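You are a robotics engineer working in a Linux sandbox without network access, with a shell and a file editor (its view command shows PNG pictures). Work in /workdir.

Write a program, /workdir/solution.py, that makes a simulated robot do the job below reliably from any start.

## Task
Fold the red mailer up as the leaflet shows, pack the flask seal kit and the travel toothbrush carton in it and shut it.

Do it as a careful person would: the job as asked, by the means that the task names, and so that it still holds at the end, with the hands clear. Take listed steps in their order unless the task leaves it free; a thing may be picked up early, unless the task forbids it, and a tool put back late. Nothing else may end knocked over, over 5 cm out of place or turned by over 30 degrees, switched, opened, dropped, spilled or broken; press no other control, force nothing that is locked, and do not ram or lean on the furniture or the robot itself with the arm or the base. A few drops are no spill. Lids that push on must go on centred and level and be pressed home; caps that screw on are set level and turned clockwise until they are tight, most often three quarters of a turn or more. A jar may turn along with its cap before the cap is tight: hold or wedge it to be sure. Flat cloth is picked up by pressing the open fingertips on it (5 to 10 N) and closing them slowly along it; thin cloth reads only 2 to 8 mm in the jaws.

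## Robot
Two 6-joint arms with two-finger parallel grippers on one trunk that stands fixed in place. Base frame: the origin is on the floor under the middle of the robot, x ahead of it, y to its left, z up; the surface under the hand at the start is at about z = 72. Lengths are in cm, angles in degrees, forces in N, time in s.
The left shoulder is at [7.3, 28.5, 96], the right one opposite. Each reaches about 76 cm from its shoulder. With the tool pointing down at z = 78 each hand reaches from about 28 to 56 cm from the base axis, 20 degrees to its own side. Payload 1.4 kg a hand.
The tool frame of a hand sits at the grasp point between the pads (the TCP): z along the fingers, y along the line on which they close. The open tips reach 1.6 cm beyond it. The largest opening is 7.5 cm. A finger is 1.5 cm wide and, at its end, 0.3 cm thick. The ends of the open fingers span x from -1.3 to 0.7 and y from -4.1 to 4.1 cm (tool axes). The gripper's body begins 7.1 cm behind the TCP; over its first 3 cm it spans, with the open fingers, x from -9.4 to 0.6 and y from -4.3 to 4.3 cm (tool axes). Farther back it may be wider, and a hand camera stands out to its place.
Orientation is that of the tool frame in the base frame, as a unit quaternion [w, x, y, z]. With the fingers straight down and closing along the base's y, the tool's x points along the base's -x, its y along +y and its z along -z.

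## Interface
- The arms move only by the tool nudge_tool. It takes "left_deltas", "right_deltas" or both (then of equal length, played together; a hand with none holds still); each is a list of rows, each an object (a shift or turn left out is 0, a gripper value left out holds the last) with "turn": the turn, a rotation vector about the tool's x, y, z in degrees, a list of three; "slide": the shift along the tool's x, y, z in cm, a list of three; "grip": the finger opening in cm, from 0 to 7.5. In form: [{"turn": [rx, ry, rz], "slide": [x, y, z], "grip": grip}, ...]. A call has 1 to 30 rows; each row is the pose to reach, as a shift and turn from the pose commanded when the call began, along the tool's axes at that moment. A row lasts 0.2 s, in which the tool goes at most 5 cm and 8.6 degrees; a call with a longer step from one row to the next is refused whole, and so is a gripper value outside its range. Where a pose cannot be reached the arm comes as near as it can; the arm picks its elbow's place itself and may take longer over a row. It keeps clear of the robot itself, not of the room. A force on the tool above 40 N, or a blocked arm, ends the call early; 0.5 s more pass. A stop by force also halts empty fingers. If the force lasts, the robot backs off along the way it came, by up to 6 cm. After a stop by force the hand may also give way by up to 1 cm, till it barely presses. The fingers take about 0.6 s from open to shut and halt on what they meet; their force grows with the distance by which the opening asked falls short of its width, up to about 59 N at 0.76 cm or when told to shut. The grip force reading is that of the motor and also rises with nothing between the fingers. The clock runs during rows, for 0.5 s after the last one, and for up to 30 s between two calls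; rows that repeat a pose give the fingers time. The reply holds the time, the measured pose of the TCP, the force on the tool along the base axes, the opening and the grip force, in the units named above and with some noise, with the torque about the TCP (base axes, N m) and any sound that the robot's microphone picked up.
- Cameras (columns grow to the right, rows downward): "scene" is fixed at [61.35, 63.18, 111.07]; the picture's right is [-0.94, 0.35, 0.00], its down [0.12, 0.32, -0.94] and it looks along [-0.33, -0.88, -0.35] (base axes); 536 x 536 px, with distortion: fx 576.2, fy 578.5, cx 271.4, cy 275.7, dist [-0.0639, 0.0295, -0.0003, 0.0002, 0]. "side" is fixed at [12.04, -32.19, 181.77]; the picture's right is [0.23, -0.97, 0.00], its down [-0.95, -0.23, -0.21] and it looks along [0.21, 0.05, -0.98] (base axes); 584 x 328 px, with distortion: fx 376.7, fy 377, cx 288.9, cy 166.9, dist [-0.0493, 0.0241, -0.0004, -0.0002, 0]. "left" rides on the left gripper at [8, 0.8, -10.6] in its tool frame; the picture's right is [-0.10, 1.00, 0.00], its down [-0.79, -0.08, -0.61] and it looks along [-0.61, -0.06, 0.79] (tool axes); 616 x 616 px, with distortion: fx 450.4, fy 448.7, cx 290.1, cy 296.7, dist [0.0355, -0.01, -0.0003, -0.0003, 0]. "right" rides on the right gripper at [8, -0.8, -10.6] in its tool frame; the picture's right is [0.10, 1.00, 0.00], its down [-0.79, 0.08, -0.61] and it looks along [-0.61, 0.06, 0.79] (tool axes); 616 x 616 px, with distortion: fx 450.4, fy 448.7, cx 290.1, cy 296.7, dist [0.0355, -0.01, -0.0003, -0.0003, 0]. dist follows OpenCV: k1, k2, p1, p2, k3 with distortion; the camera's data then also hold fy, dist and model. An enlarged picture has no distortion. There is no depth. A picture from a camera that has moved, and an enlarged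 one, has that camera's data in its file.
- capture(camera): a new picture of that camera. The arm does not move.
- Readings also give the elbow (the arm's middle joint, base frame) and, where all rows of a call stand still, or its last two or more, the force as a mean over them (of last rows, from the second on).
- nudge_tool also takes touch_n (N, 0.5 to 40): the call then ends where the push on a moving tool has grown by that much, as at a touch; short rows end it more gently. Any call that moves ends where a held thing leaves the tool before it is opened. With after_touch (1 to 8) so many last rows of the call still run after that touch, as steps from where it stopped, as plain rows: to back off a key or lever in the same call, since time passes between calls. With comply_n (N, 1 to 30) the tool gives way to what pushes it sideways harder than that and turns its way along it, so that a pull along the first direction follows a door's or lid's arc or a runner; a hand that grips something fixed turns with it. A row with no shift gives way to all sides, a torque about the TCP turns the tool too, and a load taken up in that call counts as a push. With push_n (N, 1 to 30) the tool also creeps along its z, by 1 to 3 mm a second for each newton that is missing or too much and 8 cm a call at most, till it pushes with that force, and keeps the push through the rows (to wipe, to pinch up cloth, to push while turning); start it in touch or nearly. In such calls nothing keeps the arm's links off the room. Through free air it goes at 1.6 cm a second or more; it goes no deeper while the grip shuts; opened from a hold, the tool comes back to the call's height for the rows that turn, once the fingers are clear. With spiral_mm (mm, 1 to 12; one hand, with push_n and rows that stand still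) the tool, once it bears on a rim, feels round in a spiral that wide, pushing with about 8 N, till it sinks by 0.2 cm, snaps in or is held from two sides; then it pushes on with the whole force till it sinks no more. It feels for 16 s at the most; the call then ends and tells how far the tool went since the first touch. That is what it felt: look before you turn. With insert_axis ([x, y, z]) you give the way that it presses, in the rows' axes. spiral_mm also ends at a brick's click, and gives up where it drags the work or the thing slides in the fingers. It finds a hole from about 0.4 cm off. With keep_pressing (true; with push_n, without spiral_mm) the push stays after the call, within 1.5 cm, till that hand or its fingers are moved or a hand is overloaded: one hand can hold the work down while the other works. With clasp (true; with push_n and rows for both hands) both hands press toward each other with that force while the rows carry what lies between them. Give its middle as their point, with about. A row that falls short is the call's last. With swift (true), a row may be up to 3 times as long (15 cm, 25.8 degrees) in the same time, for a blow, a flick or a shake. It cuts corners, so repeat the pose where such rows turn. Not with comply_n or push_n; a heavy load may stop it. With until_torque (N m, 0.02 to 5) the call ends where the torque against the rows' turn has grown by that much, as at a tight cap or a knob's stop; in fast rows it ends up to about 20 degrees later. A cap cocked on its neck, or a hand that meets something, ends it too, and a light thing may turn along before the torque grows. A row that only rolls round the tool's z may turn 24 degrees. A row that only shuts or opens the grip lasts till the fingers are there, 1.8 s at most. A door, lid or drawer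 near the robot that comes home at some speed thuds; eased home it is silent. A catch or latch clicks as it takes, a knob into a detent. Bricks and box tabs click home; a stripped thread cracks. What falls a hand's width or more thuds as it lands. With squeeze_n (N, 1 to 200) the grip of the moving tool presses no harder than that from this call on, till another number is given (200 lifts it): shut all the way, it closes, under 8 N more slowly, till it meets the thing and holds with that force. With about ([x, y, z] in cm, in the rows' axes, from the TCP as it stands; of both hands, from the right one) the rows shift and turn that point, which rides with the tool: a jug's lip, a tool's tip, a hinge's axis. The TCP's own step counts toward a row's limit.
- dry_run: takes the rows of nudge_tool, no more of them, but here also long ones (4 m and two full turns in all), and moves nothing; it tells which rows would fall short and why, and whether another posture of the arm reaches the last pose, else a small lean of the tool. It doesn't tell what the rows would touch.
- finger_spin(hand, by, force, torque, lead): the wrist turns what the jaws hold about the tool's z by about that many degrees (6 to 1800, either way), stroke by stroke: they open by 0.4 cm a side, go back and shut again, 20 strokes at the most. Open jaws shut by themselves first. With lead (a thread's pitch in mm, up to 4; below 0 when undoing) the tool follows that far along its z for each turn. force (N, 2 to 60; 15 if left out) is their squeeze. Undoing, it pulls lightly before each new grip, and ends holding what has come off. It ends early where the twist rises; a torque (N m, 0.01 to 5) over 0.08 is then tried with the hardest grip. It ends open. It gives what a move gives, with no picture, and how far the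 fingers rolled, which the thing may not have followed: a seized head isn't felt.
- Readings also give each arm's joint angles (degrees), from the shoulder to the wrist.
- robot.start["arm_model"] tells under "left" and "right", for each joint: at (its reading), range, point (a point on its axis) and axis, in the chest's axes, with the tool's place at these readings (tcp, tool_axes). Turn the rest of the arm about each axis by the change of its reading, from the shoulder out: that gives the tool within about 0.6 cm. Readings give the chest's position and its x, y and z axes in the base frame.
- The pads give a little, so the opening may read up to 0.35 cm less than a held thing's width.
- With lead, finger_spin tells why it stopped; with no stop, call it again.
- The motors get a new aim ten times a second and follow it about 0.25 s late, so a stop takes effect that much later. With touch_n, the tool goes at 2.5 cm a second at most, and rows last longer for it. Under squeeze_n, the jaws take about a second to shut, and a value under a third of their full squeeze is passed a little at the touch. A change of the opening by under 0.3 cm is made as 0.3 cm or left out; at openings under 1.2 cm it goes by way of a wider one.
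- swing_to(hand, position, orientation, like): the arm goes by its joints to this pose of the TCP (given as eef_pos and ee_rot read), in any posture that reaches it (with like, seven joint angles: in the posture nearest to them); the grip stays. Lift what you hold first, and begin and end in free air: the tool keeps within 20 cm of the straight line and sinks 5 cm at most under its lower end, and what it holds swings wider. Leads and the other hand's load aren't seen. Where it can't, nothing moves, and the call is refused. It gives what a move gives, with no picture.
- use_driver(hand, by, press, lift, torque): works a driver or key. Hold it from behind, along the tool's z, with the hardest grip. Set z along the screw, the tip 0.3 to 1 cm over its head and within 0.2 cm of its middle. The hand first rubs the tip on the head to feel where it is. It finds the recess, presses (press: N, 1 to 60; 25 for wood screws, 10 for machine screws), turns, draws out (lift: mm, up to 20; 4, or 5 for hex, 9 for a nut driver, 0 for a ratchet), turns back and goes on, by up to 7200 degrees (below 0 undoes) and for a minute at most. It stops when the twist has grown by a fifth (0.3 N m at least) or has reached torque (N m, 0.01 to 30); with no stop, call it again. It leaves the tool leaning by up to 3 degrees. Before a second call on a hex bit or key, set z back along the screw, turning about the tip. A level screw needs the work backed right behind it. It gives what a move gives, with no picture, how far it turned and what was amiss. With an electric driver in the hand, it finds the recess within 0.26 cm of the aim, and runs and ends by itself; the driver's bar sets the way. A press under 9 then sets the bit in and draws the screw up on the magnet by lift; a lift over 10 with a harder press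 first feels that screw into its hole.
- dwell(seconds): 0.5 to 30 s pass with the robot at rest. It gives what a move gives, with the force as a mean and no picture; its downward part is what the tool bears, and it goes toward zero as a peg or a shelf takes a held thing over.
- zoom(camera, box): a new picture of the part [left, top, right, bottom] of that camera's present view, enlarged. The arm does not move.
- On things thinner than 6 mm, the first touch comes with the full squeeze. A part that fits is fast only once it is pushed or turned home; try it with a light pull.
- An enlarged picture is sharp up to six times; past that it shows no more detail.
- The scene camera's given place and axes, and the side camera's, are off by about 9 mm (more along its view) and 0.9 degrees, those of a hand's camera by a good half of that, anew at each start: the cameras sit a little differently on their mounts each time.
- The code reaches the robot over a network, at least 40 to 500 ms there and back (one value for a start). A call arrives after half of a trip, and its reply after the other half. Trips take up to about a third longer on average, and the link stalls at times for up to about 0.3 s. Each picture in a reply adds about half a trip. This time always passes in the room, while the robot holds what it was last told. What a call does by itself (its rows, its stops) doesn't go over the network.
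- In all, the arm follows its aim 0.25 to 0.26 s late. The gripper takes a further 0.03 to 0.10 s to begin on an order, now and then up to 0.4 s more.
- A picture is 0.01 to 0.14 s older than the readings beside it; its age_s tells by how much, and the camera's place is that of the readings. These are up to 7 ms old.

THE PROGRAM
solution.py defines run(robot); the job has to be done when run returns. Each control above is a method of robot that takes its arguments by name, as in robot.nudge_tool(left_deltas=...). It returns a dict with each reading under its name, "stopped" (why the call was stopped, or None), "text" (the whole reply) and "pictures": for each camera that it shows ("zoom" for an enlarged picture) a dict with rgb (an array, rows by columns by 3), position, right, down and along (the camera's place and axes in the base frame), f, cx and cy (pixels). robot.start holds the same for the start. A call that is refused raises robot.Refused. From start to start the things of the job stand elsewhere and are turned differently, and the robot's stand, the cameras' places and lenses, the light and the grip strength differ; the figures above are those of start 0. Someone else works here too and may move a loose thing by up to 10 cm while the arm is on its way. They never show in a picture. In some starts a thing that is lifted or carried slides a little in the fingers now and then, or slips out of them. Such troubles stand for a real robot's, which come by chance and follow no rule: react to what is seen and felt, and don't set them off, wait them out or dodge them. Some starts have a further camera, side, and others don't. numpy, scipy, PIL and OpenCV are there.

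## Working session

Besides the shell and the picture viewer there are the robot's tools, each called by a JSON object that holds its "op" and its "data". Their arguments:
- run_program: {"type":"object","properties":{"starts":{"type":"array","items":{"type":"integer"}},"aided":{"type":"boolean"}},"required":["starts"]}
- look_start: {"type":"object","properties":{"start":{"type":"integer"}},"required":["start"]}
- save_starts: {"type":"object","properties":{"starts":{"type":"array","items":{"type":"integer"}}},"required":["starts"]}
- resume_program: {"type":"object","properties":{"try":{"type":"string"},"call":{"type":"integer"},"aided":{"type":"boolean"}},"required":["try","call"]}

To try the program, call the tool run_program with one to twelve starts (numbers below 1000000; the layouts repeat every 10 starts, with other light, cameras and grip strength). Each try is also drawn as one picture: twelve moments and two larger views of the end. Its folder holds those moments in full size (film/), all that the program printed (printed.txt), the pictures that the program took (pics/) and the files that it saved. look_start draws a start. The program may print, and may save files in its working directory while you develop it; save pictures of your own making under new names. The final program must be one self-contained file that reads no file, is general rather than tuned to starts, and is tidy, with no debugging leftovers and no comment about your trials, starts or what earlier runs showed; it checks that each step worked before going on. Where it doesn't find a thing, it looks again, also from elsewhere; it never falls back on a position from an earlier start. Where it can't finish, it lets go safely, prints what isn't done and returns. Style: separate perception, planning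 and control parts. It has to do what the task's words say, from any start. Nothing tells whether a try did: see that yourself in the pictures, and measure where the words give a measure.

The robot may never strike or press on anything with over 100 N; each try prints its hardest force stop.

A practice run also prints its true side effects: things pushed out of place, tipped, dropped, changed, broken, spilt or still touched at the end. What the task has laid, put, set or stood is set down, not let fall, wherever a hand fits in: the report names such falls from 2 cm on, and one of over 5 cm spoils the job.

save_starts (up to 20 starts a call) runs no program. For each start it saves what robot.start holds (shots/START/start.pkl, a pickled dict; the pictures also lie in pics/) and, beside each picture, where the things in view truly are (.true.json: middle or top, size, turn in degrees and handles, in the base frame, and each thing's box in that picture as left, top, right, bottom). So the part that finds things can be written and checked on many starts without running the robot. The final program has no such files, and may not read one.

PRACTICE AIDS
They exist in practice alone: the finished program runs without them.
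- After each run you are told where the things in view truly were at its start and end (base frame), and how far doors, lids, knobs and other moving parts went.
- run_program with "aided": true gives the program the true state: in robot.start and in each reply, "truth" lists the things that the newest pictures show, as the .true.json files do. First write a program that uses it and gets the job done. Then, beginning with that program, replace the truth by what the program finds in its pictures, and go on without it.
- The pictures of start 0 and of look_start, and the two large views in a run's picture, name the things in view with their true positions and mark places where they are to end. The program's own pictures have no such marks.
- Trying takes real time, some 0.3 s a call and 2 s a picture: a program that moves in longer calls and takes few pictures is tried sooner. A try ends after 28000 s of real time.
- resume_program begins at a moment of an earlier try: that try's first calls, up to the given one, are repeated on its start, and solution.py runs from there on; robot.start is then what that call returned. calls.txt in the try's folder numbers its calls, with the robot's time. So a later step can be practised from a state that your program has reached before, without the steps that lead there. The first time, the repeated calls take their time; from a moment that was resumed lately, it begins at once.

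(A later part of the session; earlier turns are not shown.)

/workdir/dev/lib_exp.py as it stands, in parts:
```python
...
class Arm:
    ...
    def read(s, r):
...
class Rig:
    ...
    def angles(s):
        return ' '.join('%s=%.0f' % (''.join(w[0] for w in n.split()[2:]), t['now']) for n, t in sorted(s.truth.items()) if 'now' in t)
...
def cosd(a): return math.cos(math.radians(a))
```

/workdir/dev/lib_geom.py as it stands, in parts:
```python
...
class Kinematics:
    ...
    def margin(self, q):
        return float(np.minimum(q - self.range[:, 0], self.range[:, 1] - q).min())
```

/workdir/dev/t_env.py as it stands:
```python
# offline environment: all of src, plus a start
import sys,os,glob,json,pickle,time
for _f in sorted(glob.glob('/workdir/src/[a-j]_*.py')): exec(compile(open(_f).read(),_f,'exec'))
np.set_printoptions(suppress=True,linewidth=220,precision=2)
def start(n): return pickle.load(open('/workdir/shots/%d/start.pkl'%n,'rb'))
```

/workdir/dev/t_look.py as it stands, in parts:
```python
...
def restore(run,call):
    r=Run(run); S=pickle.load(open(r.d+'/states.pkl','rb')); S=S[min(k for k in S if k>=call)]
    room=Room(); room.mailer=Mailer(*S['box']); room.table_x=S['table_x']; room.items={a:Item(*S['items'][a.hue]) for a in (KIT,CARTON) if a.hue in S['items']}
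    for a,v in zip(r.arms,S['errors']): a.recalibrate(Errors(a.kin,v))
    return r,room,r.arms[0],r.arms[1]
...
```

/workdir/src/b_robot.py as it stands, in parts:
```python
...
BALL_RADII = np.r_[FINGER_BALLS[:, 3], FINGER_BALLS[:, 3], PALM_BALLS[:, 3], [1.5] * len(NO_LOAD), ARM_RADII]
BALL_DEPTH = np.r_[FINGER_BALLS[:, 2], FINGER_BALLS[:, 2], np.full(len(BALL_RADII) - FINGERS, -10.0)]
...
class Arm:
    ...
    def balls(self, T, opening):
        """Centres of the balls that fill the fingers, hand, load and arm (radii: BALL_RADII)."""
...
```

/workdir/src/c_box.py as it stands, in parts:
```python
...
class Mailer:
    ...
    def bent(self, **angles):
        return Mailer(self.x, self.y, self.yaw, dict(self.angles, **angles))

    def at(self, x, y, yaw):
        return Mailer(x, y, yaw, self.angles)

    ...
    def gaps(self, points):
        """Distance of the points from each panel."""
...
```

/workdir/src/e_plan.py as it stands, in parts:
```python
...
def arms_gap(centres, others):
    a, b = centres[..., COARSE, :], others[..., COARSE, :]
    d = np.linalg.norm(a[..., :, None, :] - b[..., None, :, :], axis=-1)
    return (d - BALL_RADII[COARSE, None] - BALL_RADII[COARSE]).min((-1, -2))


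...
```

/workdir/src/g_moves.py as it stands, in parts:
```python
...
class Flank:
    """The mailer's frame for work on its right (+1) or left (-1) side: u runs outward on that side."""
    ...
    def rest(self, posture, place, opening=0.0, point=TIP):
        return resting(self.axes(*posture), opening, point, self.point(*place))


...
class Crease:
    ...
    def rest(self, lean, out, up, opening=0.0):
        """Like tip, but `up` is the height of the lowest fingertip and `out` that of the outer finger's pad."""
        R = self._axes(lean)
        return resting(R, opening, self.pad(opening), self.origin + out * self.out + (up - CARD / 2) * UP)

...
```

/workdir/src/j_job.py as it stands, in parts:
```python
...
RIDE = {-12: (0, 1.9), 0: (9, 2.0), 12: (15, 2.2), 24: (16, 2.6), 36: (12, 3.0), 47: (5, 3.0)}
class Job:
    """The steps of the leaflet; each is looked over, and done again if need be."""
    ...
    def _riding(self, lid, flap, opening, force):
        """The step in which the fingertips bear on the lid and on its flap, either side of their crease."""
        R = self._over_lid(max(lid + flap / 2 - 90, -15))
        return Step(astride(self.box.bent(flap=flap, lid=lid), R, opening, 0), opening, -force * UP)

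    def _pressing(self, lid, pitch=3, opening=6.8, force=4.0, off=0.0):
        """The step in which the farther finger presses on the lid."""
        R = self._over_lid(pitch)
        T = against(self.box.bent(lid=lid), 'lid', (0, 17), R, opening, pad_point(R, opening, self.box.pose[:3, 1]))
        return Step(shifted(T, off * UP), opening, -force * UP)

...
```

```bash
cd /workdir; cat src/a_geom.py src/b_robot.py src/e_plan.py; cat dev/t_look.py
```

```text
import copy
import itertools
import math
import re
from collections import namedtuple
from contextlib import suppress
from functools import partial

import cv2
import numpy as np
from scipy.optimize import least_squares
from scipy.spatial.transform import Rotation

TABLE_Z = 72.0
UP = np.array([0.0, 0.0, 1.0])


class Trouble(Exception):
    """A step that could not be done."""


# ===========================================================================
# Geometry (cm and degrees; poses are 4 x 4 matrices, single or stacked)
# ===========================================================================

def sind(deg):
    return np.sin(np.radians(deg))


def cosd(deg):
    return np.cos(np.radians(deg))


def bearing(x, y):
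    return np.degrees(np.arctan2(y, x))


def wrap(deg):
    return (deg + 180.0) % 360.0 - 180.0


def unit(v):
    v = np.asarray(v, float)
    return v / np.linalg.norm(v, axis=-1, keepdims=True)


def rot(axis, deg):
    x, y, z = unit(axis)
    K = np.array([[0, -z, y], [z, 0, -x], [-y, x, 0]])
    a = np.radians(np.asarray(deg, float))[..., None, None]
    return np.eye(3) + np.sin(a) * K + (1 - np.cos(a)) * (K @ K)


def rotvec(R):
    return Rotation.from_matrix(R).as_rotvec(degrees=True)


def from_rotvec(v):
    return Rotation.from_rotvec(np.array(v, float), degrees=True).as_matrix()


def pose(R=np.eye(3), p=(0, 0, 0)):
    R, p = np.asarray(R, float), np.asarray(p, float)
    T = np.zeros(np.broadcast_shapes(R.shape[:-2], p.shape[:-1]) + (4, 4))
    T[..., :3, :3], T[..., :3, 3], T[..., 3, 3] = R, p, 1
    return T


def inv(T):
    R = T[..., :3, :3].swapaxes(-1, -2)
    return pose(R, -(R @ T[..., :3, 3:])[..., 0])


def apply(T, P):
    P = np.asarray(P, float)
    if P.ndim == 1:
        return T[..., :3, :3] @ P + T[..., :3, 3]
    return P @ T[..., :3, :3].swapaxes(-1, -2) + T[..., None, :3, 3]


def turn_about(point, axis, deg):
    R = rot(axis, deg)
    point = np.asarray(point, float)
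    return pose(R, point - R @ point)


def shifted(T, d):
    return pose(T[..., :3, :3], T[..., :3, 3] + np.asarray(d, float))


def on_table(x, y, yaw):
    return pose(rot(UP, yaw), (x, y, TABLE_Z))


def blend(A, B, s, point=(0, 0, 0)):
    """The pose part of the way from A to B, with the given point of it moving in a straight line."""
    R = A[:3, :3] @ from_rotvec(s * rotvec(A[:3, :3].T @ B[:3, :3]))
    return pose(R, (1 - s) * apply(A, point) + s * apply(B, point) - R @ np.asarray(point, float))


def gap(A, B):
    """Distance and angle between two poses."""
    return (float(np.linalg.norm(A[:3, 3] - B[:3, 3])),
            float(np.linalg.norm(rotvec(A[:3, :3].T @ B[:3, :3]))))


def nearest_rotation(M):
    u, _, vt = np.linalg.svd(np.asarray(M, float))
    return u @ vt


def hand(lean_x, lean_y, camera):
    """Tool axes: fingers down with the camera toward a bearing, then the wrist leant toward +x and +y."""
    return from_rotvec((-lean_y, lean_x, 0)) @ rot(UP, camera) @ np.diag([1.0, -1.0, -1.0])


def placed(R, point, target):
    """The pose with axes R that has its own `point` at `target`."""
    return pose(R, np.asarray(target, float) - R @ np.asarray(point, float))


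# ===========================================================================
# The robot: kinematics, the errors of its readings, and its bulk
# ===========================================================================

TIP = np.array([-0.2, 0.0, 1.6])
FULL_OPEN = 7.5
JOINT_STIFFNESS = np.array([80.0, 80.0, 80.0, 13.0, 12.0, 13.0])
JOINT_STICTION = np.array([0.17, 0.42, 0.28, 0.25, 0.28, 0.22])


class Kinematics:
    """One arm: shoulder yaw, three pitches, wrist yaw and roll, from the robot's own description."""

    def __init__(self, model, chest):
        keep = [0, 1, 3, 4, 5, 6]
        self.at = np.array(model['at'], float)[keep]
        self.range = np.array(model['range'], float)[keep]
        self.point = np.array(model['point'], float)[keep] + chest
        self.axis = unit(np.array(model['axis'], float)[keep])
        self.tool = pose(nearest_rotation(np.transpose(model['tool_axes'])), np.add(model['tcp'], chest))
        T, p, axes = self.chain([0, 0, 90, 0, 90, 0])
        centre = np.array([p[4, 0], p[0, 1], p[5, 2]])
        self.sense = np.sign(axes[0, 2])
        self.wrist = apply(inv(T), centre) * (1, 0, 1)
        self.shoulder = (p[1, 0] - p[0, 0], p[1, 2])
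        self.links = (p[2, 2] - p[1, 2], np.linalg.norm(p[3] - p[2]), centre[0] - p[3, 0])
        self.crook = bearing(p[3, 0] - p[2, 0], p[3, 2] - p[2, 2])

    def chain(self, q):
        """Tool pose, and each joint's point and axis, at the joint angles q."""
        q = np.asarray(q, float)
        T = pose(p=np.zeros(q.shape[:-1] + (3,)))
        points, axes = [], []
        for i in range(6):
            points.append(apply(T, self.point[i]))
            axes.append(T[..., :3, :3] @ self.axis[i])
            T = T @ turn_about(self.point[i], self.axis[i], q[..., i] - self.at[i])
        return T @ self.tool, np.stack(points, -2), np.stack(axes, -2)

    def solve(self, T):
        """Joint angles for a tool pose; beyond the arm's length the elbow comes out of its range."""
        upper, fore, last = self.links
        d = apply(T, self.wrist) - self.point[0]
        yaw = bearing(d[..., 0], d[..., 1])
        R = rot(UP, -yaw) @ T[..., :3, :3]
        x, z = R[..., 0], R[..., 2]
        pitch = bearing(z[..., 0], -z[..., 2])
        out = np.hypot(d[..., 0], d[..., 1]) - self.shoulder[0] - last * cosd(pitch)
        up = d[..., 2] + self.point[0, 2] - self.shoulder[1] + last * sind(pitch)
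        c = (out ** 2 + up ** 2 - upper ** 2 - fore ** 2) / (2 * upper * fore)
        bend = np.degrees(np.arccos(np.clip(c, -1, 1)))
        shoulder = 90 - bearing(out, up) - bearing(upper + fore * cosd(bend), fore * sind(bend))
        elbow = bend + self.crook - 100 * np.maximum(c - 1, 0)
        x0 = np.stack([-sind(pitch), 0 * pitch, -cosd(pitch)], -1)
        roll = bearing((x * x0).sum(-1), (x * np.cross(z, x0)).sum(-1))
        swing = np.degrees(np.arcsin(np.clip(-z[..., 1], -1, 1)))
        return np.stack([self.sense * yaw, shoulder, elbow, wrap(pitch - shoulder - elbow + 90),
                         90 + self.sense * swing, self.sense * roll], -1)

    def margin(self, q):
        """Degrees left to the nearest end of a joint; a nearly straight elbow counts as one."""
        low = np.maximum(self.range[:, 0], (-180, -180, self.crook + 12, -180, 12, -180))
        high = np.minimum(self.range[:, 1], (180, 180, 180, 180, 168, 180))
        return np.minimum(q - low, high - q).min(-1)

    def gravity(self, q):
        """Rough torque of the arm's own weight on each joint (N m)."""
        T, points, axes = self.chain(q)
        torque = np.zeros(np.shape(q))
        for mass, centre, joint in ((1.5, points[..., 1:3, :].mean(-2), 1), (1.0, points[..., 2:4, :].mean(-2), 2),
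                                    (0.4, points[..., 4, :], 3), (1.0, apply(T, (-4.3, 0, -10)), 5)):
            moment = (np.cross(centre[..., None, :] - points, -0.0981 * mass * UP) * axes).sum(-1)
            torque[..., :joint + 1] += moment[..., :joint + 1]
        return torque


class Errors:
    """How an arm truly lies against its readings: joint offsets, sag, its base and its camera's mount."""

    SPREAD = np.array([1.0, 1.0, 1.0, 3.5, 2.0, 2.0] + [0.35, 0.35, 0.7] + [0.5] * 3
                      + [0.01, 0.1, 0.1, 0.3, 0.3, 0.3] + [0.8] * 3 + [1.5, 0.4, 0.4])

    def __init__(self, kin, values=None):
        self.kin = kin
        self.values = np.zeros(24) if values is None else np.asarray(values, float)
        v = self.values
        self.offset, self.sag = v[:6], v[12:18]
        self.mount = pose(from_rotvec(v[9:12]), v[6:9])
        R = from_rotvec(v[18:21])
        self.base = pose(R, v[21:24] + kin.point[0] - R @ kin.point[0])

    def true_joints(self, q):
        return q + self.offset + self.sag * self.kin.gravity(q)

    def true_pose(self, q):
        return self.base @ self.kin.chain(self.true_joints(q))[0]

    def readings(self, T):
        """The joint readings at which the tool truly has the pose T."""
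        q = self.kin.solve(inv(self.base) @ T)
        return q - self.offset - self.sag * self.kin.gravity(q - self.offset)


def _finger_balls():
    """Balls [x, y, z, radius] that fill a finger whose pad lies in the plane y = 0."""
    balls = []
    for z, back, thick in ((1.38, -0.9, 0.3), (0.9, -1.3, 0.4), (0.3, -1.8, 0.55), (-0.4, -2.3, 0.75),
                           (-1.3, -3.0, 1.05), (-2.4, -4.0, 1.5), (-3.7, -5.7, 2.1), (-5.6, -9.4, 2.7)):
        r = max(thick / 2, 0.2)
        count = max(2, math.ceil((0.55 - back - 2 * r) / (1.8 * r)) + 1)
        balls += [(x, thick / 2, z, r) for x in np.linspace(back + r, 0.55 - r, count)]
    return np.array(balls)


def _palm_balls():
    balls = [(x, y, -8.5, 1.5) for x in (-8.0, -5.6, -3.2, -0.8) for y in (-2.9, -1.0, 1.0, 2.9)]
    balls += [(-4.3, 0, z, 3.1) for z in (-11.5, -14.0, -16.5, -19.0)]
    balls += [(x, 0.15 * x, -11.5, 1.0) for x in (0.0, 1.6, 3.2, 4.8, 6.4)]
    return np.array(balls + [(8.6, 1.3, -11.2, 1.9)])


FINGER_BALLS, PALM_BALLS = _finger_balls(), _palm_balls()
FINGERS = 2 * len(FINGER_BALLS)
NO_LOAD = np.tile((-4.3, 0.0, -12.0), (5, 1))
ARM_RADII = [4.2, 4.5, 5.5, 5.2, 4.6, 4.2, 4.0, 3.8, 3.8, 3.2, 3.2, 3.0]
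BALL_RADII = np.r_[FINGER_BALLS[:, 3], FINGER_BALLS[:, 3], PALM_BALLS[:, 3], [1.5] * len(NO_LOAD), ARM_RADII]
BALL_DEPTH = np.r_[FINGER_BALLS[:, 2], FINGER_BALLS[:, 2], np.full(len(BALL_RADII) - FINGERS, -10.0)]


def finger_centres(opening):
    finger = FINGER_BALLS[:, :3] + np.multiply.outer(opening, (0, 0.5, 0))[..., None, :]
    return np.concatenate([finger, finger * (1, -1, 1)], -2)


def resting(R, opening, point, target):
    """The pose with axes R that has `point` over the target and its lowest fingertip at the target's height."""
    T = placed(R, point, target)
    lowest = (apply(T, finger_centres(opening))[:, 2] - BALL_RADII[:FINGERS]).min()
    return shifted(T, (target[2] - lowest) * UP)


def camera_pose(picture):
    return pose(nearest_rotation(np.column_stack([picture[axis] for axis in ('right', 'down', 'along')])),
                picture['position'])


class Arm:
    """What is known of one arm: where it is, and what it was last told."""

    def __init__(self, name, start):
        self.name = name
        self.side = 1 if name == 'left' else -1
        self.kin = Kinematics(start['arm_model'][name], np.array(start['chest position'], float))
        self.errors = Errors(self.kin)
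        self.load = NO_LOAD
        self.read(start)
        self.forget_aim()
        self.mount = inv(self.raw) @ camera_pose(start['pictures'][name])

    def read(self, reply):
        w, x, y, z = reply[self.name + '_ee_rot']
        self.raw = pose(Rotation.from_quat((x, y, z, w)).as_matrix(), reply[self.name + '_eef_pos'])
        self.q = self.kin.solve(self.raw)
        self.pose = self.errors.true_pose(self.q)
        self.force = np.array(reply.get(self.name + '_mean force', reply[self.name + '_wrist_force']))
        self.opening = reply[self.name + '_grip_width']
        self.squeeze = reply[self.name + '_finger_force']

    def forget_aim(self):
        self.sent, self.aim = self.raw, self.pose
        self.push, self.point, self.grip = np.zeros(3), TIP, self.opening
        self.wanted, self.lead = self.q, np.zeros(6)

    def recalibrate(self, errors):
        self.errors = errors
        self.pose, self.aim = errors.true_pose(self.q), errors.true_pose(self.wanted)

    def miss(self):
        """How far the working point is from where it should be."""
        return np.linalg.norm(apply(self.aim, self.point) - apply(self.pose, self.point))

    def camera(self, T):
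        return T @ self.mount @ self.errors.mount

    def margin(self, T):
        return self.kin.margin(self.errors.readings(T))

    def order(self, T, push):
        """The next pose to ask for, so that the soft, sticky arm gets to the true pose T and exerts `push`."""
        q = self.errors.readings(T)
        self.lead = np.clip(self.lead + 2.5 * (q - self.wanted), -JOINT_STICTION, JOINT_STICTION)
        self.wanted = q
        _, points, axes = self.kin.chain(q + self.errors.offset)
        torque = np.cross(axes, apply(T, self.point) - points) @ push / 100
        q = q + self.lead + np.degrees(torque / JOINT_STIFFNESS)
        return self.kin.chain(np.clip(q, self.kin.range[:, 0] + 1, self.kin.range[:, 1] - 1))[0]

    def balls(self, T, opening):
        """Centres of the balls that fill the fingers, hand, load and arm (radii: BALL_RADII)."""
        _, points, _ = self.kin.chain(self.kin.solve(T))
        shoulder, elbow, pitch = (points[..., joint, :] for joint in (1, 2, 3))
        centre = apply(T, self.kin.wrist)
        out = unit(points[..., 4, :] - centre)
        arm = [shoulder + s * (elbow - shoulder) for s in (0.6, 0.8)]
        arm += [elbow + s * (pitch - elbow) for s in np.linspace(0, 1, 7)]
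        arm += [centre + 5 * out, centre + 8 * out, (pitch + centre + 7 * out) / 2]
        fingers = apply(T, finger_centres(np.broadcast_to(opening, T.shape[:-2])))
        palm = apply(T, np.concatenate([PALM_BALLS[:, :3] * (1, self.side, 1), self.load]))
        return np.concatenate([fingers, palm, np.stack(arm, -2)], -2)


# ===========================================================================
# Planning: what the arms must keep clear of, and ways through it
# ===========================================================================

Step = namedtuple('Step', 'pose grip push', defaults=(None, None))


def box_gap(points, item):
    """Distance of points from a box."""
    return np.linalg.norm(np.maximum(np.abs(apply(inv(item.pose), points)) - np.multiply(item.size, 0.5), 0), axis=-1)


# The robot's own stand, and the far right part of the table, where the leaflet leans on its easel.
KEEP_OUT = {'stand': Item(pose(p=(0, 0, 75)), (34.4, 108, 30)),
            'mast': Item(pose(p=(-4, 0, 110)), (20, 30, 60)),
            'leaflet': Item(on_table(65, -12, -17) @ pose(rot((0, 1, 0), 26)) @ pose(p=(20, -40, 16)), (40, 80, 32))}


class Room:
    """The mailer and the articles on the table as last seen, and the heights of those that are packed."""

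    def __init__(self):
        self.mailer = None
        self.items = {}
        self.packed = {}
        self.table_x = 32.0

    def without(self, article):
        room = copy.copy(self)
        room.items = {other: item for other, item in self.items.items() if other != article}
        return room

    def gaps(self, points):
        """Distance of the points from each thing."""
        result = {'table': points[..., 2] - TABLE_Z}
        result.update({name: box_gap(points, item) for name, item in {**KEEP_OUT, **self.items}.items()})
        if self.mailer is not None:
            result.update(self.mailer.gaps(points))
        return result

    def clearance(self, arm, T, opening, other=None, skip=()):
        """The least gap between the arm and anything else, at each of the stacked poses T."""
        centres = arm.balls(T, opening)
        least = (np.min([g for name, g in self.gaps(centres).items() if name not in skip], 0) - BALL_RADII).min(-1)
        if other is not None:
            least = np.minimum(least, arms_gap(centres, other.balls(other.pose, other.opening)) - ARMS_APART)
        return least


ARMS_APART = 1.0


def gap_to_leaflet(arm, T):
    return (box_gap(arm.balls(T, 0.0), KEEP_OUT['leaflet']) - BALL_RADII).min(-1)


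def arms_gap(centres, others):
    a, b = centres[..., COARSE, :], others[..., COARSE, :]
    d = np.linalg.norm(a[..., :, None, :] - b[..., None, :, :], axis=-1)
    return (d - BALL_RADII[COARSE, None] - BALL_RADII[COARSE]).min((-1, -2))


COARSE = np.flatnonzero((BALL_RADII > 0.5) | (BALL_DEPTH > 1))
JOINT_REACH = np.array([0.8, 0.8, 0.7, 0.5, 0.4, 0.2])


def plan_transit(room, arm, other, goal, opening, berth=2.0):
    """Poses that lead the arm to the goal through free air, found by two trees that grow in joint space."""
    kin = arm.kin
    ends = [kin.solve(arm.aim), kin.solve(goal)]
    end_poses = kin.chain(ends)[0]
    skip = ['leaflet'] if gap_to_leaflet(arm, end_poses).min() < berth else []
    end_gaps = room.clearance(arm, end_poses, opening, other, skip)
    least_margin = min(3.0, arm.margin(end_poses).min() - 0.5)

    def length(a, b):
        return np.abs(a - b) @ JOINT_REACH

    def line(a, b, step):
        return np.linspace(a, b, int(length(a, b) / step) + 2)[1:]

    def free(a, b):
        q = line(a, b, 2.0)
        T = kin.chain(q)[0]
        need = np.min([np.minimum(berth, g - 0.25 + 0.08 * length(q, e)) for g, e in zip(end_gaps, ends)], 0)
        return arm.margin(T).min() >= least_margin and (room.clearance(arm, T, opening, other, skip) >= need).all()

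    def search():
        rng = np.random.default_rng(0)
        trees = [[[ends[0]]], [[ends[1]]]]
        for k in range(600):
            mine, theirs = trees[k % 2], trees[1 - k % 2]
            if k < 8:
                target = kin.solve(shifted(end_poses[k % 2], (6, 12, 20, 28)[k // 2] * unit((-(k // 4) / 2, 0, 1))))
            else:
                target = ends[0] + rng.uniform(-0.1, 1.1, 6) * (ends[1] - ends[0]) + rng.normal(0, 22, 6)
            branch = min(mine, key=lambda path: length(path[-1], target))
            target = branch[-1] + (target - branch[-1]) * min(1, 40 / (length(branch[-1], target) + 1e-6))
            if not free(branch[-1], target):
                continue
            mine.append(branch + [target])
            for far in sorted(theirs, key=lambda path: length(path[-1], target))[:3]:
                if free(target, far[-1]):
                    return (mine[-1] + far[::-1])[::1 - 2 * (k % 2)]
        raise Trouble('no free way for the %s arm' % arm.name)

    path = ends if free(*ends) else search()
    i = 0
    while i < len(path) - 2:
        j = next(j for j in range(len(path) - 1, i, -1) if j == i + 1 or free(path[i], path[j]))
        path, i = path[:i + 1] + path[j:], i + 1
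    return list(kin.chain(np.concatenate([line(a, b, 5.0) for a, b in zip(path, path[1:])]))[0][:-1]) + [goal]
# replay of looks: L = looks(run); pics, expected, truebox = L.load(i)
exec(open('/workdir/dev/t_see.py').read())
NAMES = {'front wall':'front','back wall':'back','lid':'lid','tuck flap':'flap'}
for _s,_l in (('left','L'),('right','R')):
    for _a,_b in (('front ear','front_ear'),('back ear','back_ear'),('outer wall','outer'),('wall top','top'),('inner wall','inner'),('lid wing','wing')): NAMES[_s+' '+_a]=_b+_l
def short(n): return n.replace('front_ear','fe').replace('back_ear','be').replace('outer','o').replace('inner','i').replace('top','t').replace('wing','w')
def rundir(n): return glob.glob('/workdir/runs/%03d_start%s*'%(int(str(n).partition('.')[0]),str(n).partition('.')[2]))[0] if '.' not in str(n) else '/workdir/runs/%03d_start%s'%(int(n.split('.')[0]),n.split('.')[1])
class Run:
    def __init__(s,n):
        s.n=n; s.d=rundir(n); s.start=pickle.load(open(s.d+'/start.pkl','rb'))
        s.looks=pickle.load(open(s.d+'/looks.pkl','rb')) if os.path.exists(s.d+'/looks.pkl') else []
        caps=[int(l.split()[0]) for l in open(s.d+'/calls.txt') if l.split()[-1] in('capture','zoom')]
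        fs=[f for f in sorted(glob.glob(s.d+'/pics/*.png'),key=lambda f:int(os.path.basename(f).split('_')[0])) if not os.path.basename(f).startswith('000')]
        s.files=dict(zip(caps[::-1],fs[::-1])); s.arms=[Arm('left',s.start),Arm('right',s.start)]
    def data(s,n):
        f=s.files[n]; c=json.load(open(f[:-4]+'.json')); c['rgb']=cv2.imread(f)[:,:,::-1].copy(); return c
    def picture(s,r):
        for a,(name,v,P,o) in zip(s.arms,r['arms']): a.errors=Errors(a.kin,v); a.pose=P; a.opening=o
        d=s.data(r['n']); p=Picture(d,s.arms,r['camera']); p.rgb=d['rgb']; p.truth=r['truth']; p.n=r['n']; return p
    def index(s,n): return next(i for i,l in enumerate(s.looks) if l['pictures'][-1]['n']>=n)
    def load(s,i):
        l=s.looks[i]; pics=[s.picture(r) for r in l['pictures']]; seen={}
        for p in pics: seen.update(p.truth)
        ang={NAMES.get(n[11:],n):t['now'] for n,t in seen.items() if 'now' in t and n.startswith('red mailer')}
        e=Mailer(*l['expected']); t=seen.get('red mailer'); tb=None
        if t:
            P=l['gauge']@on_table(*t['centre'][:2],t['yaw']); tb=Mailer(P[0,3],P[1,3],bearing(P[0,0],P[1,0]),{**e.angles,**ang}); tb.known=ang
        return pics,e,l['doubts'],Mailer(*l['got']),tb
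def bright(rgb): return np.clip(255*(rgb/255.)**0.75,0,255).astype(np.uint8)
def misfit_image(p,box):
    model,scale=silhouette(box,p),p.scale(box.pose[:3,3])
    _,labels=cv2.connectedComponents(opened(p.red,1).astype(np.uint8)); att=np.isin(labels,labels[model&(labels>0)])
    bad=opened(att&~model|model&p.light,0.3*scale)
    im=bright(p.rgb); im[p.hidden]=im[p.hidden]//2+np.uint8([0,0,90]); im[bad]=(255,255,0); return wire(p,box,im)
def restore(run,call):
    r=Run(run); S=pickle.load(open(r.d+'/states.pkl','rb')); S=S[min(k for k in S if k>=call)]
    room=Room(); room.mailer=Mailer(*S['box']); room.table_x=S['table_x']; room.items={a:Item(*S['items'][a.hue]) for a in (KIT,CARTON) if a.hue in S['items']}
    for a,v in zip(r.arms,S['errors']): a.recalibrate(Errors(a.kin,v))
    return r,room,r.arms[0],r.arms[1]
def put(arm,T,opening=None):
    arm.pose=arm.aim=T; arm.q=arm.wanted=arm.errors.readings(T)
    if opening is not None: arm.opening=opening
def part(i): return 'f%.0f'%(1.6-BALL_DEPTH[i]) if i<FINGERS else ('cam' if FINGERS+20<=i<FINGERS+26 else 'palm' if i<FINGERS+20 else 'load' if i<FINGERS+31 else 'arm%d'%(i-FINGERS-31))
def near(room,arm,T,op,n=3,skip=0):
    C=arm.balls(T,op); far=np.flatnonzero(BALL_DEPTH<1.6-skip); G={k:(g-BALL_RADII)[far] for k,g in room.gaps(C).items()}
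    return 'm%.0f '%arm.margin(T)+' '.join('%s:%.1f(%s)'%(k,g,part(far[i])) for g,k,i in sorted((g.min(),k,g.argmin()) for k,g in G.items())[:n])
def apart(a,Ta,oa,b,Tb,ob):
    A,B=a.balls(Ta,oa),b.balls(Tb,ob); d=np.linalg.norm(A[:,None]-B[None],axis=-1)-BALL_RADII[:,None]-BALL_RADII; i,j=np.unravel_index(d.argmin(),d.shape); return '%.1f(%s-%s)'%(d.min(),part(i),part(j))
```

```bash
cd /workdir; cat dev/t_see.py | head -20; cat > /tmp/s1.py <<'EOF'
exec(open('/workdir/dev/t_look.py').read())
r,room,L,R=restore('85.22',638)
job=Job.__new__(Job); job.room=room
base=room.mailer
def worker_poses(box,side):
    room.mailer=box; flap=62
    way=[(a,flap+g,o,3) for a,(g,o) in RIDE.items()]
    way2=[(47, flap - 4, 5.2, 3), (47, flap - 3, 7.4, 3.5)]+[(a, b, 8.7 * cosd(b / 2), 3.5) for a, b in ((47, 88), (47, 104), (47, 119), (57, 118), (67, 114))]
    f=lambda w:[(job._riding(*p).pose,p[2]) for p in w]
    return f(way), f(way2)+[(job._pressing(69,22,5.0).pose,5.0),(job._pressing(78).pose,6.8),(job._pressing(90).pose,6.8)]
for x,y,yaw in ((40.5,-1,-62),(40.5,-1,-75),(41,0,-90),(39,-3,-62),(39,-3,-75)):
    box=base.at(x,y,yaw); w1,w2=worker_poses(box,-1)
    m=[L.margin(T) for T,o in w1+w2]; print((x,y,yaw),'worker margins',np.round(m))
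    B1=np.array([L.balls(T,o) for T,o in w1]); B2=np.array([L.balls(T,o) for T,o in w2])
    fl=Flank(box,1); res=[]
    for lu in range(20,71,5):
      for lv in range(0,36,5):
        for cam in range(-180,180,15):
            T=fl.rest((lu,lv,cam),(0.5,5.6,0))
            mg=R.margin(T)
            if mg<8: continue
            C=R.balls(T,0.0)
            out=[]
            for lid in (-12,47):
                room.mailer=box.bent(lid=lid); G=room.gaps(C); far=BALL_DEPTH<0
                out.append(min((g-BALL_RADII)[far].min() for k,g in G.items()))
            res.append((mg,out[0],out[1],arms_gap(B1,C).min(),arms_gap(B2,C).min(),lu,lv,cam))
    res=np.array(res)
    for name,sc in (('both',np.min([res[:,0]/4,res[:,1]*6,res[:,2]*6,res[:,3],res[:,4]],0)),('late',np.min([res[:,0]/4,res[:,2]*6,res[:,4]],0))):
        for i in np.argsort(-sc)[:4]: print('   ',name,np.round(res[i],1))
EOF
time python3 /tmp/s1.py
```

```text
exec(open('/workdir/dev/t_env.py').read())
def montage(ims,n,path='/tmp/a.png',size=None,labels=None):
    h=max(i.shape[0] for i in ims); w=max(i.shape[1] for i in ims)
    if size: w,h=size
    out=[]
    for k,i in enumerate(ims):
        s=min(w/i.shape[1],h/i.shape[0]); i=cv2.resize(i,None,fx=s,fy=s,interpolation=cv2.INTER_AREA if s<1 else cv2.INTER_CUBIC)
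        o=np.zeros((h,w,3),np.uint8); o[:i.shape[0],:i.shape[1]]=i[:h,:w]
        cv2.putText(o,str(labels[k] if labels else k),(4,18),0,.6,(255,255,0),2); out.append(o)
    while len(out)%n: out.append(out[0]*0)
    cv2.imwrite(path,np.vstack([np.hstack(out[i:i+n]) for i in range(0,len(out),n)])[:,:,::-1])
def classes(p,rgb):
    im=rgb.copy(); im[p.hidden]=im[p.hidden]//2+np.uint8([0,0,70]); im[p.red]=(255,0,0); im[p.light]=im[p.light]//2+127; im[p.hues['green']]=(0,255,0); im[p.hues['purple']]=(255,0,255); return im
def wire(p,box,im,col=(0,255,0)):
    im=np.ascontiguousarray(im).copy()
    for n,F in facing(box,p).items():
        cv2.polylines(im,[np.clip(16*p.project(apply(F,np.insert(PANELS[n][3],2,0,1))),-1e5,1e5).astype(np.int32)],True,col,1,cv2.LINE_AA,4)
    return im
def truth0(n):
    return {t['name']:t for f in glob.glob(f'/workdir/shots/{n}/pics/*.true.json') for t in (lambda j: j if isinstance(j,list) else j['things'])(json.load(open(f)))}
(40.5, -1, -62) worker margins [26. 31. 36. 41. 45. 52. 51. 52. 62. 67. 70. 60. 51. 64. 69. 71.]
    both [  26.4   -1.3   -1.3   -0.3   -2.1   40.     0.  -180. ]
    both [  9.3  -1.4  -1.4   7.6   4.9  70.    0.  135. ]
    both [  9.2  -1.4  -1.4   3.    1.8  65.    0.  165. ]
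    both [ 14.1  -1.4  -1.4   4.8   3.4  65.    0.  150. ]
    late [ 11.8  -2.   -1.   -4.1  -4.3  20.    0.  -45. ]
    late [ 13.3  -1.9  -1.   -3.1  -3.2  25.    0.  -45. ]
    late [  8.3  -2.4  -1.   -4.1  -3.9  25.    5.  -15. ]
    late [ 13.8  -1.8  -1.   -1.7  -2.2  30.    0.  -45. ]
(40.5, -1, -75) worker margins [ 7. 17. 24. 30. 35. 45. 42. 43. 59. 66. 67. 59. 54. 60. 66. 67.]
    both [ 14.1  -0.3  -0.3   6.    6.   50.    5.  -90. ]
    both [ 13.   -0.3  -0.3   6.8   6.7  55.    5.  -90. ]
    both [ 10.7  -0.3  -0.3   7.4   7.3  60.    5.  -90. ]
    both [ 14.4  -0.4  -0.3   5.1   5.2  45.    5.  -90. ]
    late [ 14.4  -0.4  -0.3   5.1   5.2  45.    5.  -90. ]
    late [ 14.1  -0.3  -0.3   6.    6.   50.    5.  -90. ]
    late [ 13.   -0.3  -0.3   6.8   6.7  55.    5.  -90. ]
    late [ 10.7  -0.3  -0.3   7.4   7.3  60.    5.  -90. ]
(41, 0, -90) worker margins [-34. -17.   6.  14.  21.  34.  28.  31.  52.  63.  65.  54.  46.  56.  59.  59.]
    both [  8.8   0.1   0.1   8.9   7.9  60.   20.  -75. ]
    both [  8.8   0.1   0.1   7.3   7.   55.   20.  -60. ]
    both [ 13.    0.    0.    8.2   7.8  60.   20.  -60. ]
    both [  9.6   0.    0.    5.7   5.8  50.   20.  -45. ]
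    late [  8.8   0.1   0.1   8.9   7.9  60.   20.  -75. ]
    late [ 12.4  -1.    0.1   1.1   3.7  40.   20.  -15. ]
    late [ 19.2  -0.9   0.1   2.6   3.9  45.   20.  -15. ]
    late [  8.8   0.1   0.1   7.3   7.   55.   20.  -60. ]
(39, -3, -62) worker margins [28. 33. 38. 43. 47. 53. 52. 54. 62. 66. 69. 58. 50. 62. 69. 71.]
    both [   8.5   -1.1   -1.    -0.1   -1.7   30.     5.  -135. ]
    both [ 10.   -1.1  -0.9   0.4  -1.5  40.    5.  -45. ]
    both [  11.2   -1.2   -1.    -0.9   -2.    25.     5.  -135. ]
    both [  13.9   -1.    -1.2    3.1    0.1   55.     0.  -150. ]
    late [ 21.7  -1.5  -0.6  -0.8  -2.2  25.    0.  -90. ]
    late [ 12.4  -1.2  -0.7   2.8   0.4  45.    0.  -90. ]
    late [ 21.2  -1.5  -0.7   0.8  -1.1  35.    0.  -75. ]
    late [  8.5  -1.4  -0.8  -4.1  -4.5  25.   10.  -15. ]
(39, -3, -75) worker margins [11. 20. 27. 32. 37. 46. 43. 45. 59. 66. 68. 61. 56. 62. 67. 68.]
    both [ 11.   -0.1  -0.1   4.7   4.7  45.   10.  -90. ]
    both [  9.6  -0.2  -0.2   5.4   5.3  50.   10.  -90. ]
    both [ 11.9  -0.2  -0.2   5.    5.   50.   10.  -75. ]
    both [  9.8  -0.2  -0.2   5.7   5.5  55.   10.  -75. ]
    late [ 11.   -0.1  -0.1   4.7   4.7  45.   10.  -90. ]
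    late [  9.6  -0.2  -0.2   5.4   5.3  50.   10.  -90. ]
    late [  8.2  -1.4  -0.2   2.3   2.9  45.   15.  -30. ]
    late [ 11.2  -1.   -0.2   1.8   2.6  35.   10.  -75. ]
real	0m20.795s
user	0m18.420s
sys	0m2.072s
```

```bash
cd /workdir; cat > /tmp/s1.py <<'EOF'
exec(open('/workdir/dev/t_look.py').read())
r,room,L,R=restore('85.22',638)
job=Job.__new__(Job); job.room=room
base=room.mailer
print({k:round(v) for k,v in base.angles.items()})
def worker_poses(box,side):
    room.mailer=box; flap=62
    way=[(a,flap+g,o,3) for a,(g,o) in RIDE.items()]
    way2=[(47, flap - 4, 5.2, 3), (47, flap - 3, 7.4, 3.5)]+[(a, b, 8.7 * cosd(b / 2), 3.5) for a, b in ((47, 88), (47, 104), (47, 119), (57, 118), (67, 114))]
    f=lambda w:[(job._riding(*p).pose,p[2]) for p in w]
    return f(way), f(way2)+[(job._pressing(69,22,5.0).pose,5.0),(job._pressing(78).pose,6.8),(job._pressing(90).pose,6.8)]
for x,y,yaw in ((40.5,-1,-62),(40.5,-1,-70),(41,0,-70),(41,0,-76),(42,-2,-72)):
    box=base.at(x,y,yaw); w1,w2=worker_poses(box,-1)
    m=[L.margin(T) for T,o in w1+w2]; print((x,y,yaw),'worker margins',np.round(m[:4]))
    B1=np.array([L.balls(T,o) for T,o in w1]); B2=np.array([L.balls(T,o) for T,o in w2])
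    fl=Flank(box,1); res=[]
    for lu in range(30,66,5):
      for lv in range(-4,17,4):
        for cam in range(-120,-50,10):
          for u in (1,2.5,4):
            T=fl.rest((lu,lv,cam),(u,6.2,0))
            mg=R.margin(T)
            if mg<8: continue
            C=R.balls(T,0.0)
            out=[]
            for lid in (-12,47):
                room.mailer=box.bent(lid=lid); G=room.gaps(C); far=BALL_DEPTH<-3
                out.append(min((g-BALL_RADII)[far].min() for k,g in G.items()))
            tip=(G['back']-BALL_RADII)[BALL_DEPTH>0.5].min()
            res.append((mg,out[0]-tip,out[1]-tip,arms_gap(B1,C).min(),arms_gap(B2,C).min(),lu,lv,cam,u,tip))
    res=np.array(res)
    for name,sc in (('both',np.min([res[:,0]/3,res[:,1]*6,res[:,2]*6,res[:,3],res[:,4]],0)),('late',np.min([res[:,0]/3,res[:,2]*6,res[:,4]],0))):
        for i in np.argsort(-sc)[:4]: print('   ',name,np.round(res[i],1).tolist())
EOF
time python3 /tmp/s1.py
```

```text
{'base': 0, 'front': 89, 'back': 90, 'lid': -10, 'flap': 63, 'front_earR': 89, 'back_earR': 89, 'outerR': 90, 'topR': 92, 'innerR': 87, 'wingR': 85, 'front_earL': 90, 'back_earL': 89, 'outerL': 89, 'topL': 93, 'innerL': 87, 'wingL': 89}
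(40.5, -1, -62) worker margins [26. 31. 36. 41.]
    both [8.9, -1.2, -1.2, 2.4, 0.6, 35.0, -4.0, -100.0, 1.0, 0.1]
    both [10.7, -1.3, -1.1, 4.2, 1.9, 40.0, -4.0, -60.0, 4.0, 0.1]
    both [9.4, -1.3, -1.1, 2.8, 0.7, 30.0, -4.0, -100.0, 2.5, 0.1]
    both [8.8, -1.2, -1.3, 4.3, 2.3, 35.0, -4.0, -120.0, 2.5, 0.1]
    late [9.3, -1.6, -0.5, 3.0, 0.8, 30.0, -4.0, -80.0, 4.0, 0.1]
    late [11.4, -1.6, -0.5, 1.7, -0.0, 30.0, -4.0, -80.0, 2.5, 0.1]
    late [9.0, -1.5, -0.6, 2.8, 0.8, 35.0, -4.0, -80.0, 2.5, 0.1]
    late [8.6, -1.4, -0.7, 2.5, 0.7, 40.0, -4.0, -80.0, 1.0, 0.1]
(40.5, -1, -70) worker margins [16. 23. 29. 34.]
    both [10.4, -0.3, -0.3, 6.4, 5.9, 45.0, 0.0, -100.0, 2.5, 0.1]
    both [10.7, -0.4, -0.2, 6.8, 6.0, 40.0, 0.0, -100.0, 4.0, 0.1]
    both [12.1, -0.4, -0.4, 9.4, 8.4, 60.0, -4.0, -100.0, 4.0, 0.1]
    both [17.5, -0.4, -0.4, 8.9, 7.7, 55.0, -4.0, -100.0, 4.0, 0.1]
    late [13.2, -1.0, -0.0, 4.4, 4.0, 30.0, 0.0, -90.0, 4.0, 0.2]
    late [11.0, -0.9, -0.0, 6.4, 5.7, 40.0, 0.0, -90.0, 4.0, 0.2]
    late [12.6, -1.0, -0.1, 5.5, 4.8, 35.0, 0.0, -90.0, 4.0, 0.2]
    late [8.2, -0.7, -0.1, 7.1, 6.4, 45.0, 0.0, -90.0, 4.0, 0.2]
(41, 0, -70) worker margins [15. 22. 28. 34.]
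    both [11.9, -0.4, -0.4, 9.2, 8.5, 55.0, -4.0, -100.0, 4.0, 0.1]
    both [13.3, -0.4, -0.4, 8.9, 8.2, 55.0, -4.0, -90.0, 4.0, 0.1]
    both [12.9, -0.5, -0.5, 8.5, 7.9, 60.0, -4.0, -90.0, 2.5, 0.1]
    both [15.9, -0.5, -0.5, 8.7, 7.8, 50.0, -4.0, -100.0, 4.0, 0.1]
    late [8.1, -1.6, -0.4, 1.9, 2.7, 35.0, 0.0, -70.0, 1.0, 0.1]
    late [8.1, -1.6, -0.4, 3.3, 3.6, 35.0, 0.0, -70.0, 2.5, 0.1]
    late [11.9, -0.4, -0.4, 9.2, 8.5, 55.0, -4.0, -100.0, 4.0, 0.1]
    late [21.7, -1.6, -0.4, 5.7, 5.4, 35.0, -4.0, -90.0, 4.0, 0.1]
(41, 0, -76) worker margins [ 2. 15. 22. 28.]
    both [8.2, 0.1, 0.1, 7.8, 7.5, 40.0, 4.0, -100.0, 4.0, 0.2]
    both [8.7, 0.1, 0.1, 7.5, 7.5, 45.0, 4.0, -100.0, 2.5, 0.2]
    both [8.2, 0.1, 0.1, 8.0, 7.7, 55.0, 4.0, -100.0, 1.0, 0.2]
    both [8.5, 0.1, 0.1, 7.6, 7.5, 55.0, 4.0, -90.0, 1.0, 0.2]
    late [8.3, -0.1, 0.3, 7.1, 7.1, 45.0, 4.0, -90.0, 2.5, 0.2]
    late [9.1, -0.0, 0.3, 6.7, 6.7, 50.0, 4.0, -90.0, 1.0, 0.2]
    late [8.5, -0.7, 0.2, 5.5, 5.8, 40.0, 4.0, -80.0, 2.5, 0.2]
    late [8.6, -0.7, 0.2, 6.8, 7.1, 40.0, 4.0, -80.0, 4.0, 0.2]
(42, -2, -72) worker margins [-14.  15.  23.  29.]
    both [12.6, -0.4, -0.4, 9.0, 8.2, 55.0, -4.0, -100.0, 4.0, 0.1]
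    both [8.2, -0.4, -0.4, 9.3, 8.7, 60.0, -4.0, -90.0, 4.0, 0.1]
    both [14.0, -0.4, -0.4, 8.7, 8.0, 55.0, -4.0, -90.0, 4.0, 0.1]
    both [13.4, -0.5, -0.5, 8.2, 7.7, 60.0, -4.0, -90.0, 2.5, 0.1]
    late [8.6, -1.5, -0.2, 3.7, 3.8, 35.0, 0.0, -80.0, 2.5, 0.1]
    late [8.1, -1.5, -0.2, 2.5, 3.0, 30.0, 0.0, -80.0, 2.5, 0.1]
    late [9.3, -1.4, -0.2, 3.6, 3.7, 40.0, 0.0, -80.0, 1.0, 0.1]
    late [8.1, -1.4, -0.2, 4.9, 4.7, 40.0, 0.0, -80.0, 2.5, 0.1]
real	0m9.381s
user	0m8.552s
sys	0m0.965s
```

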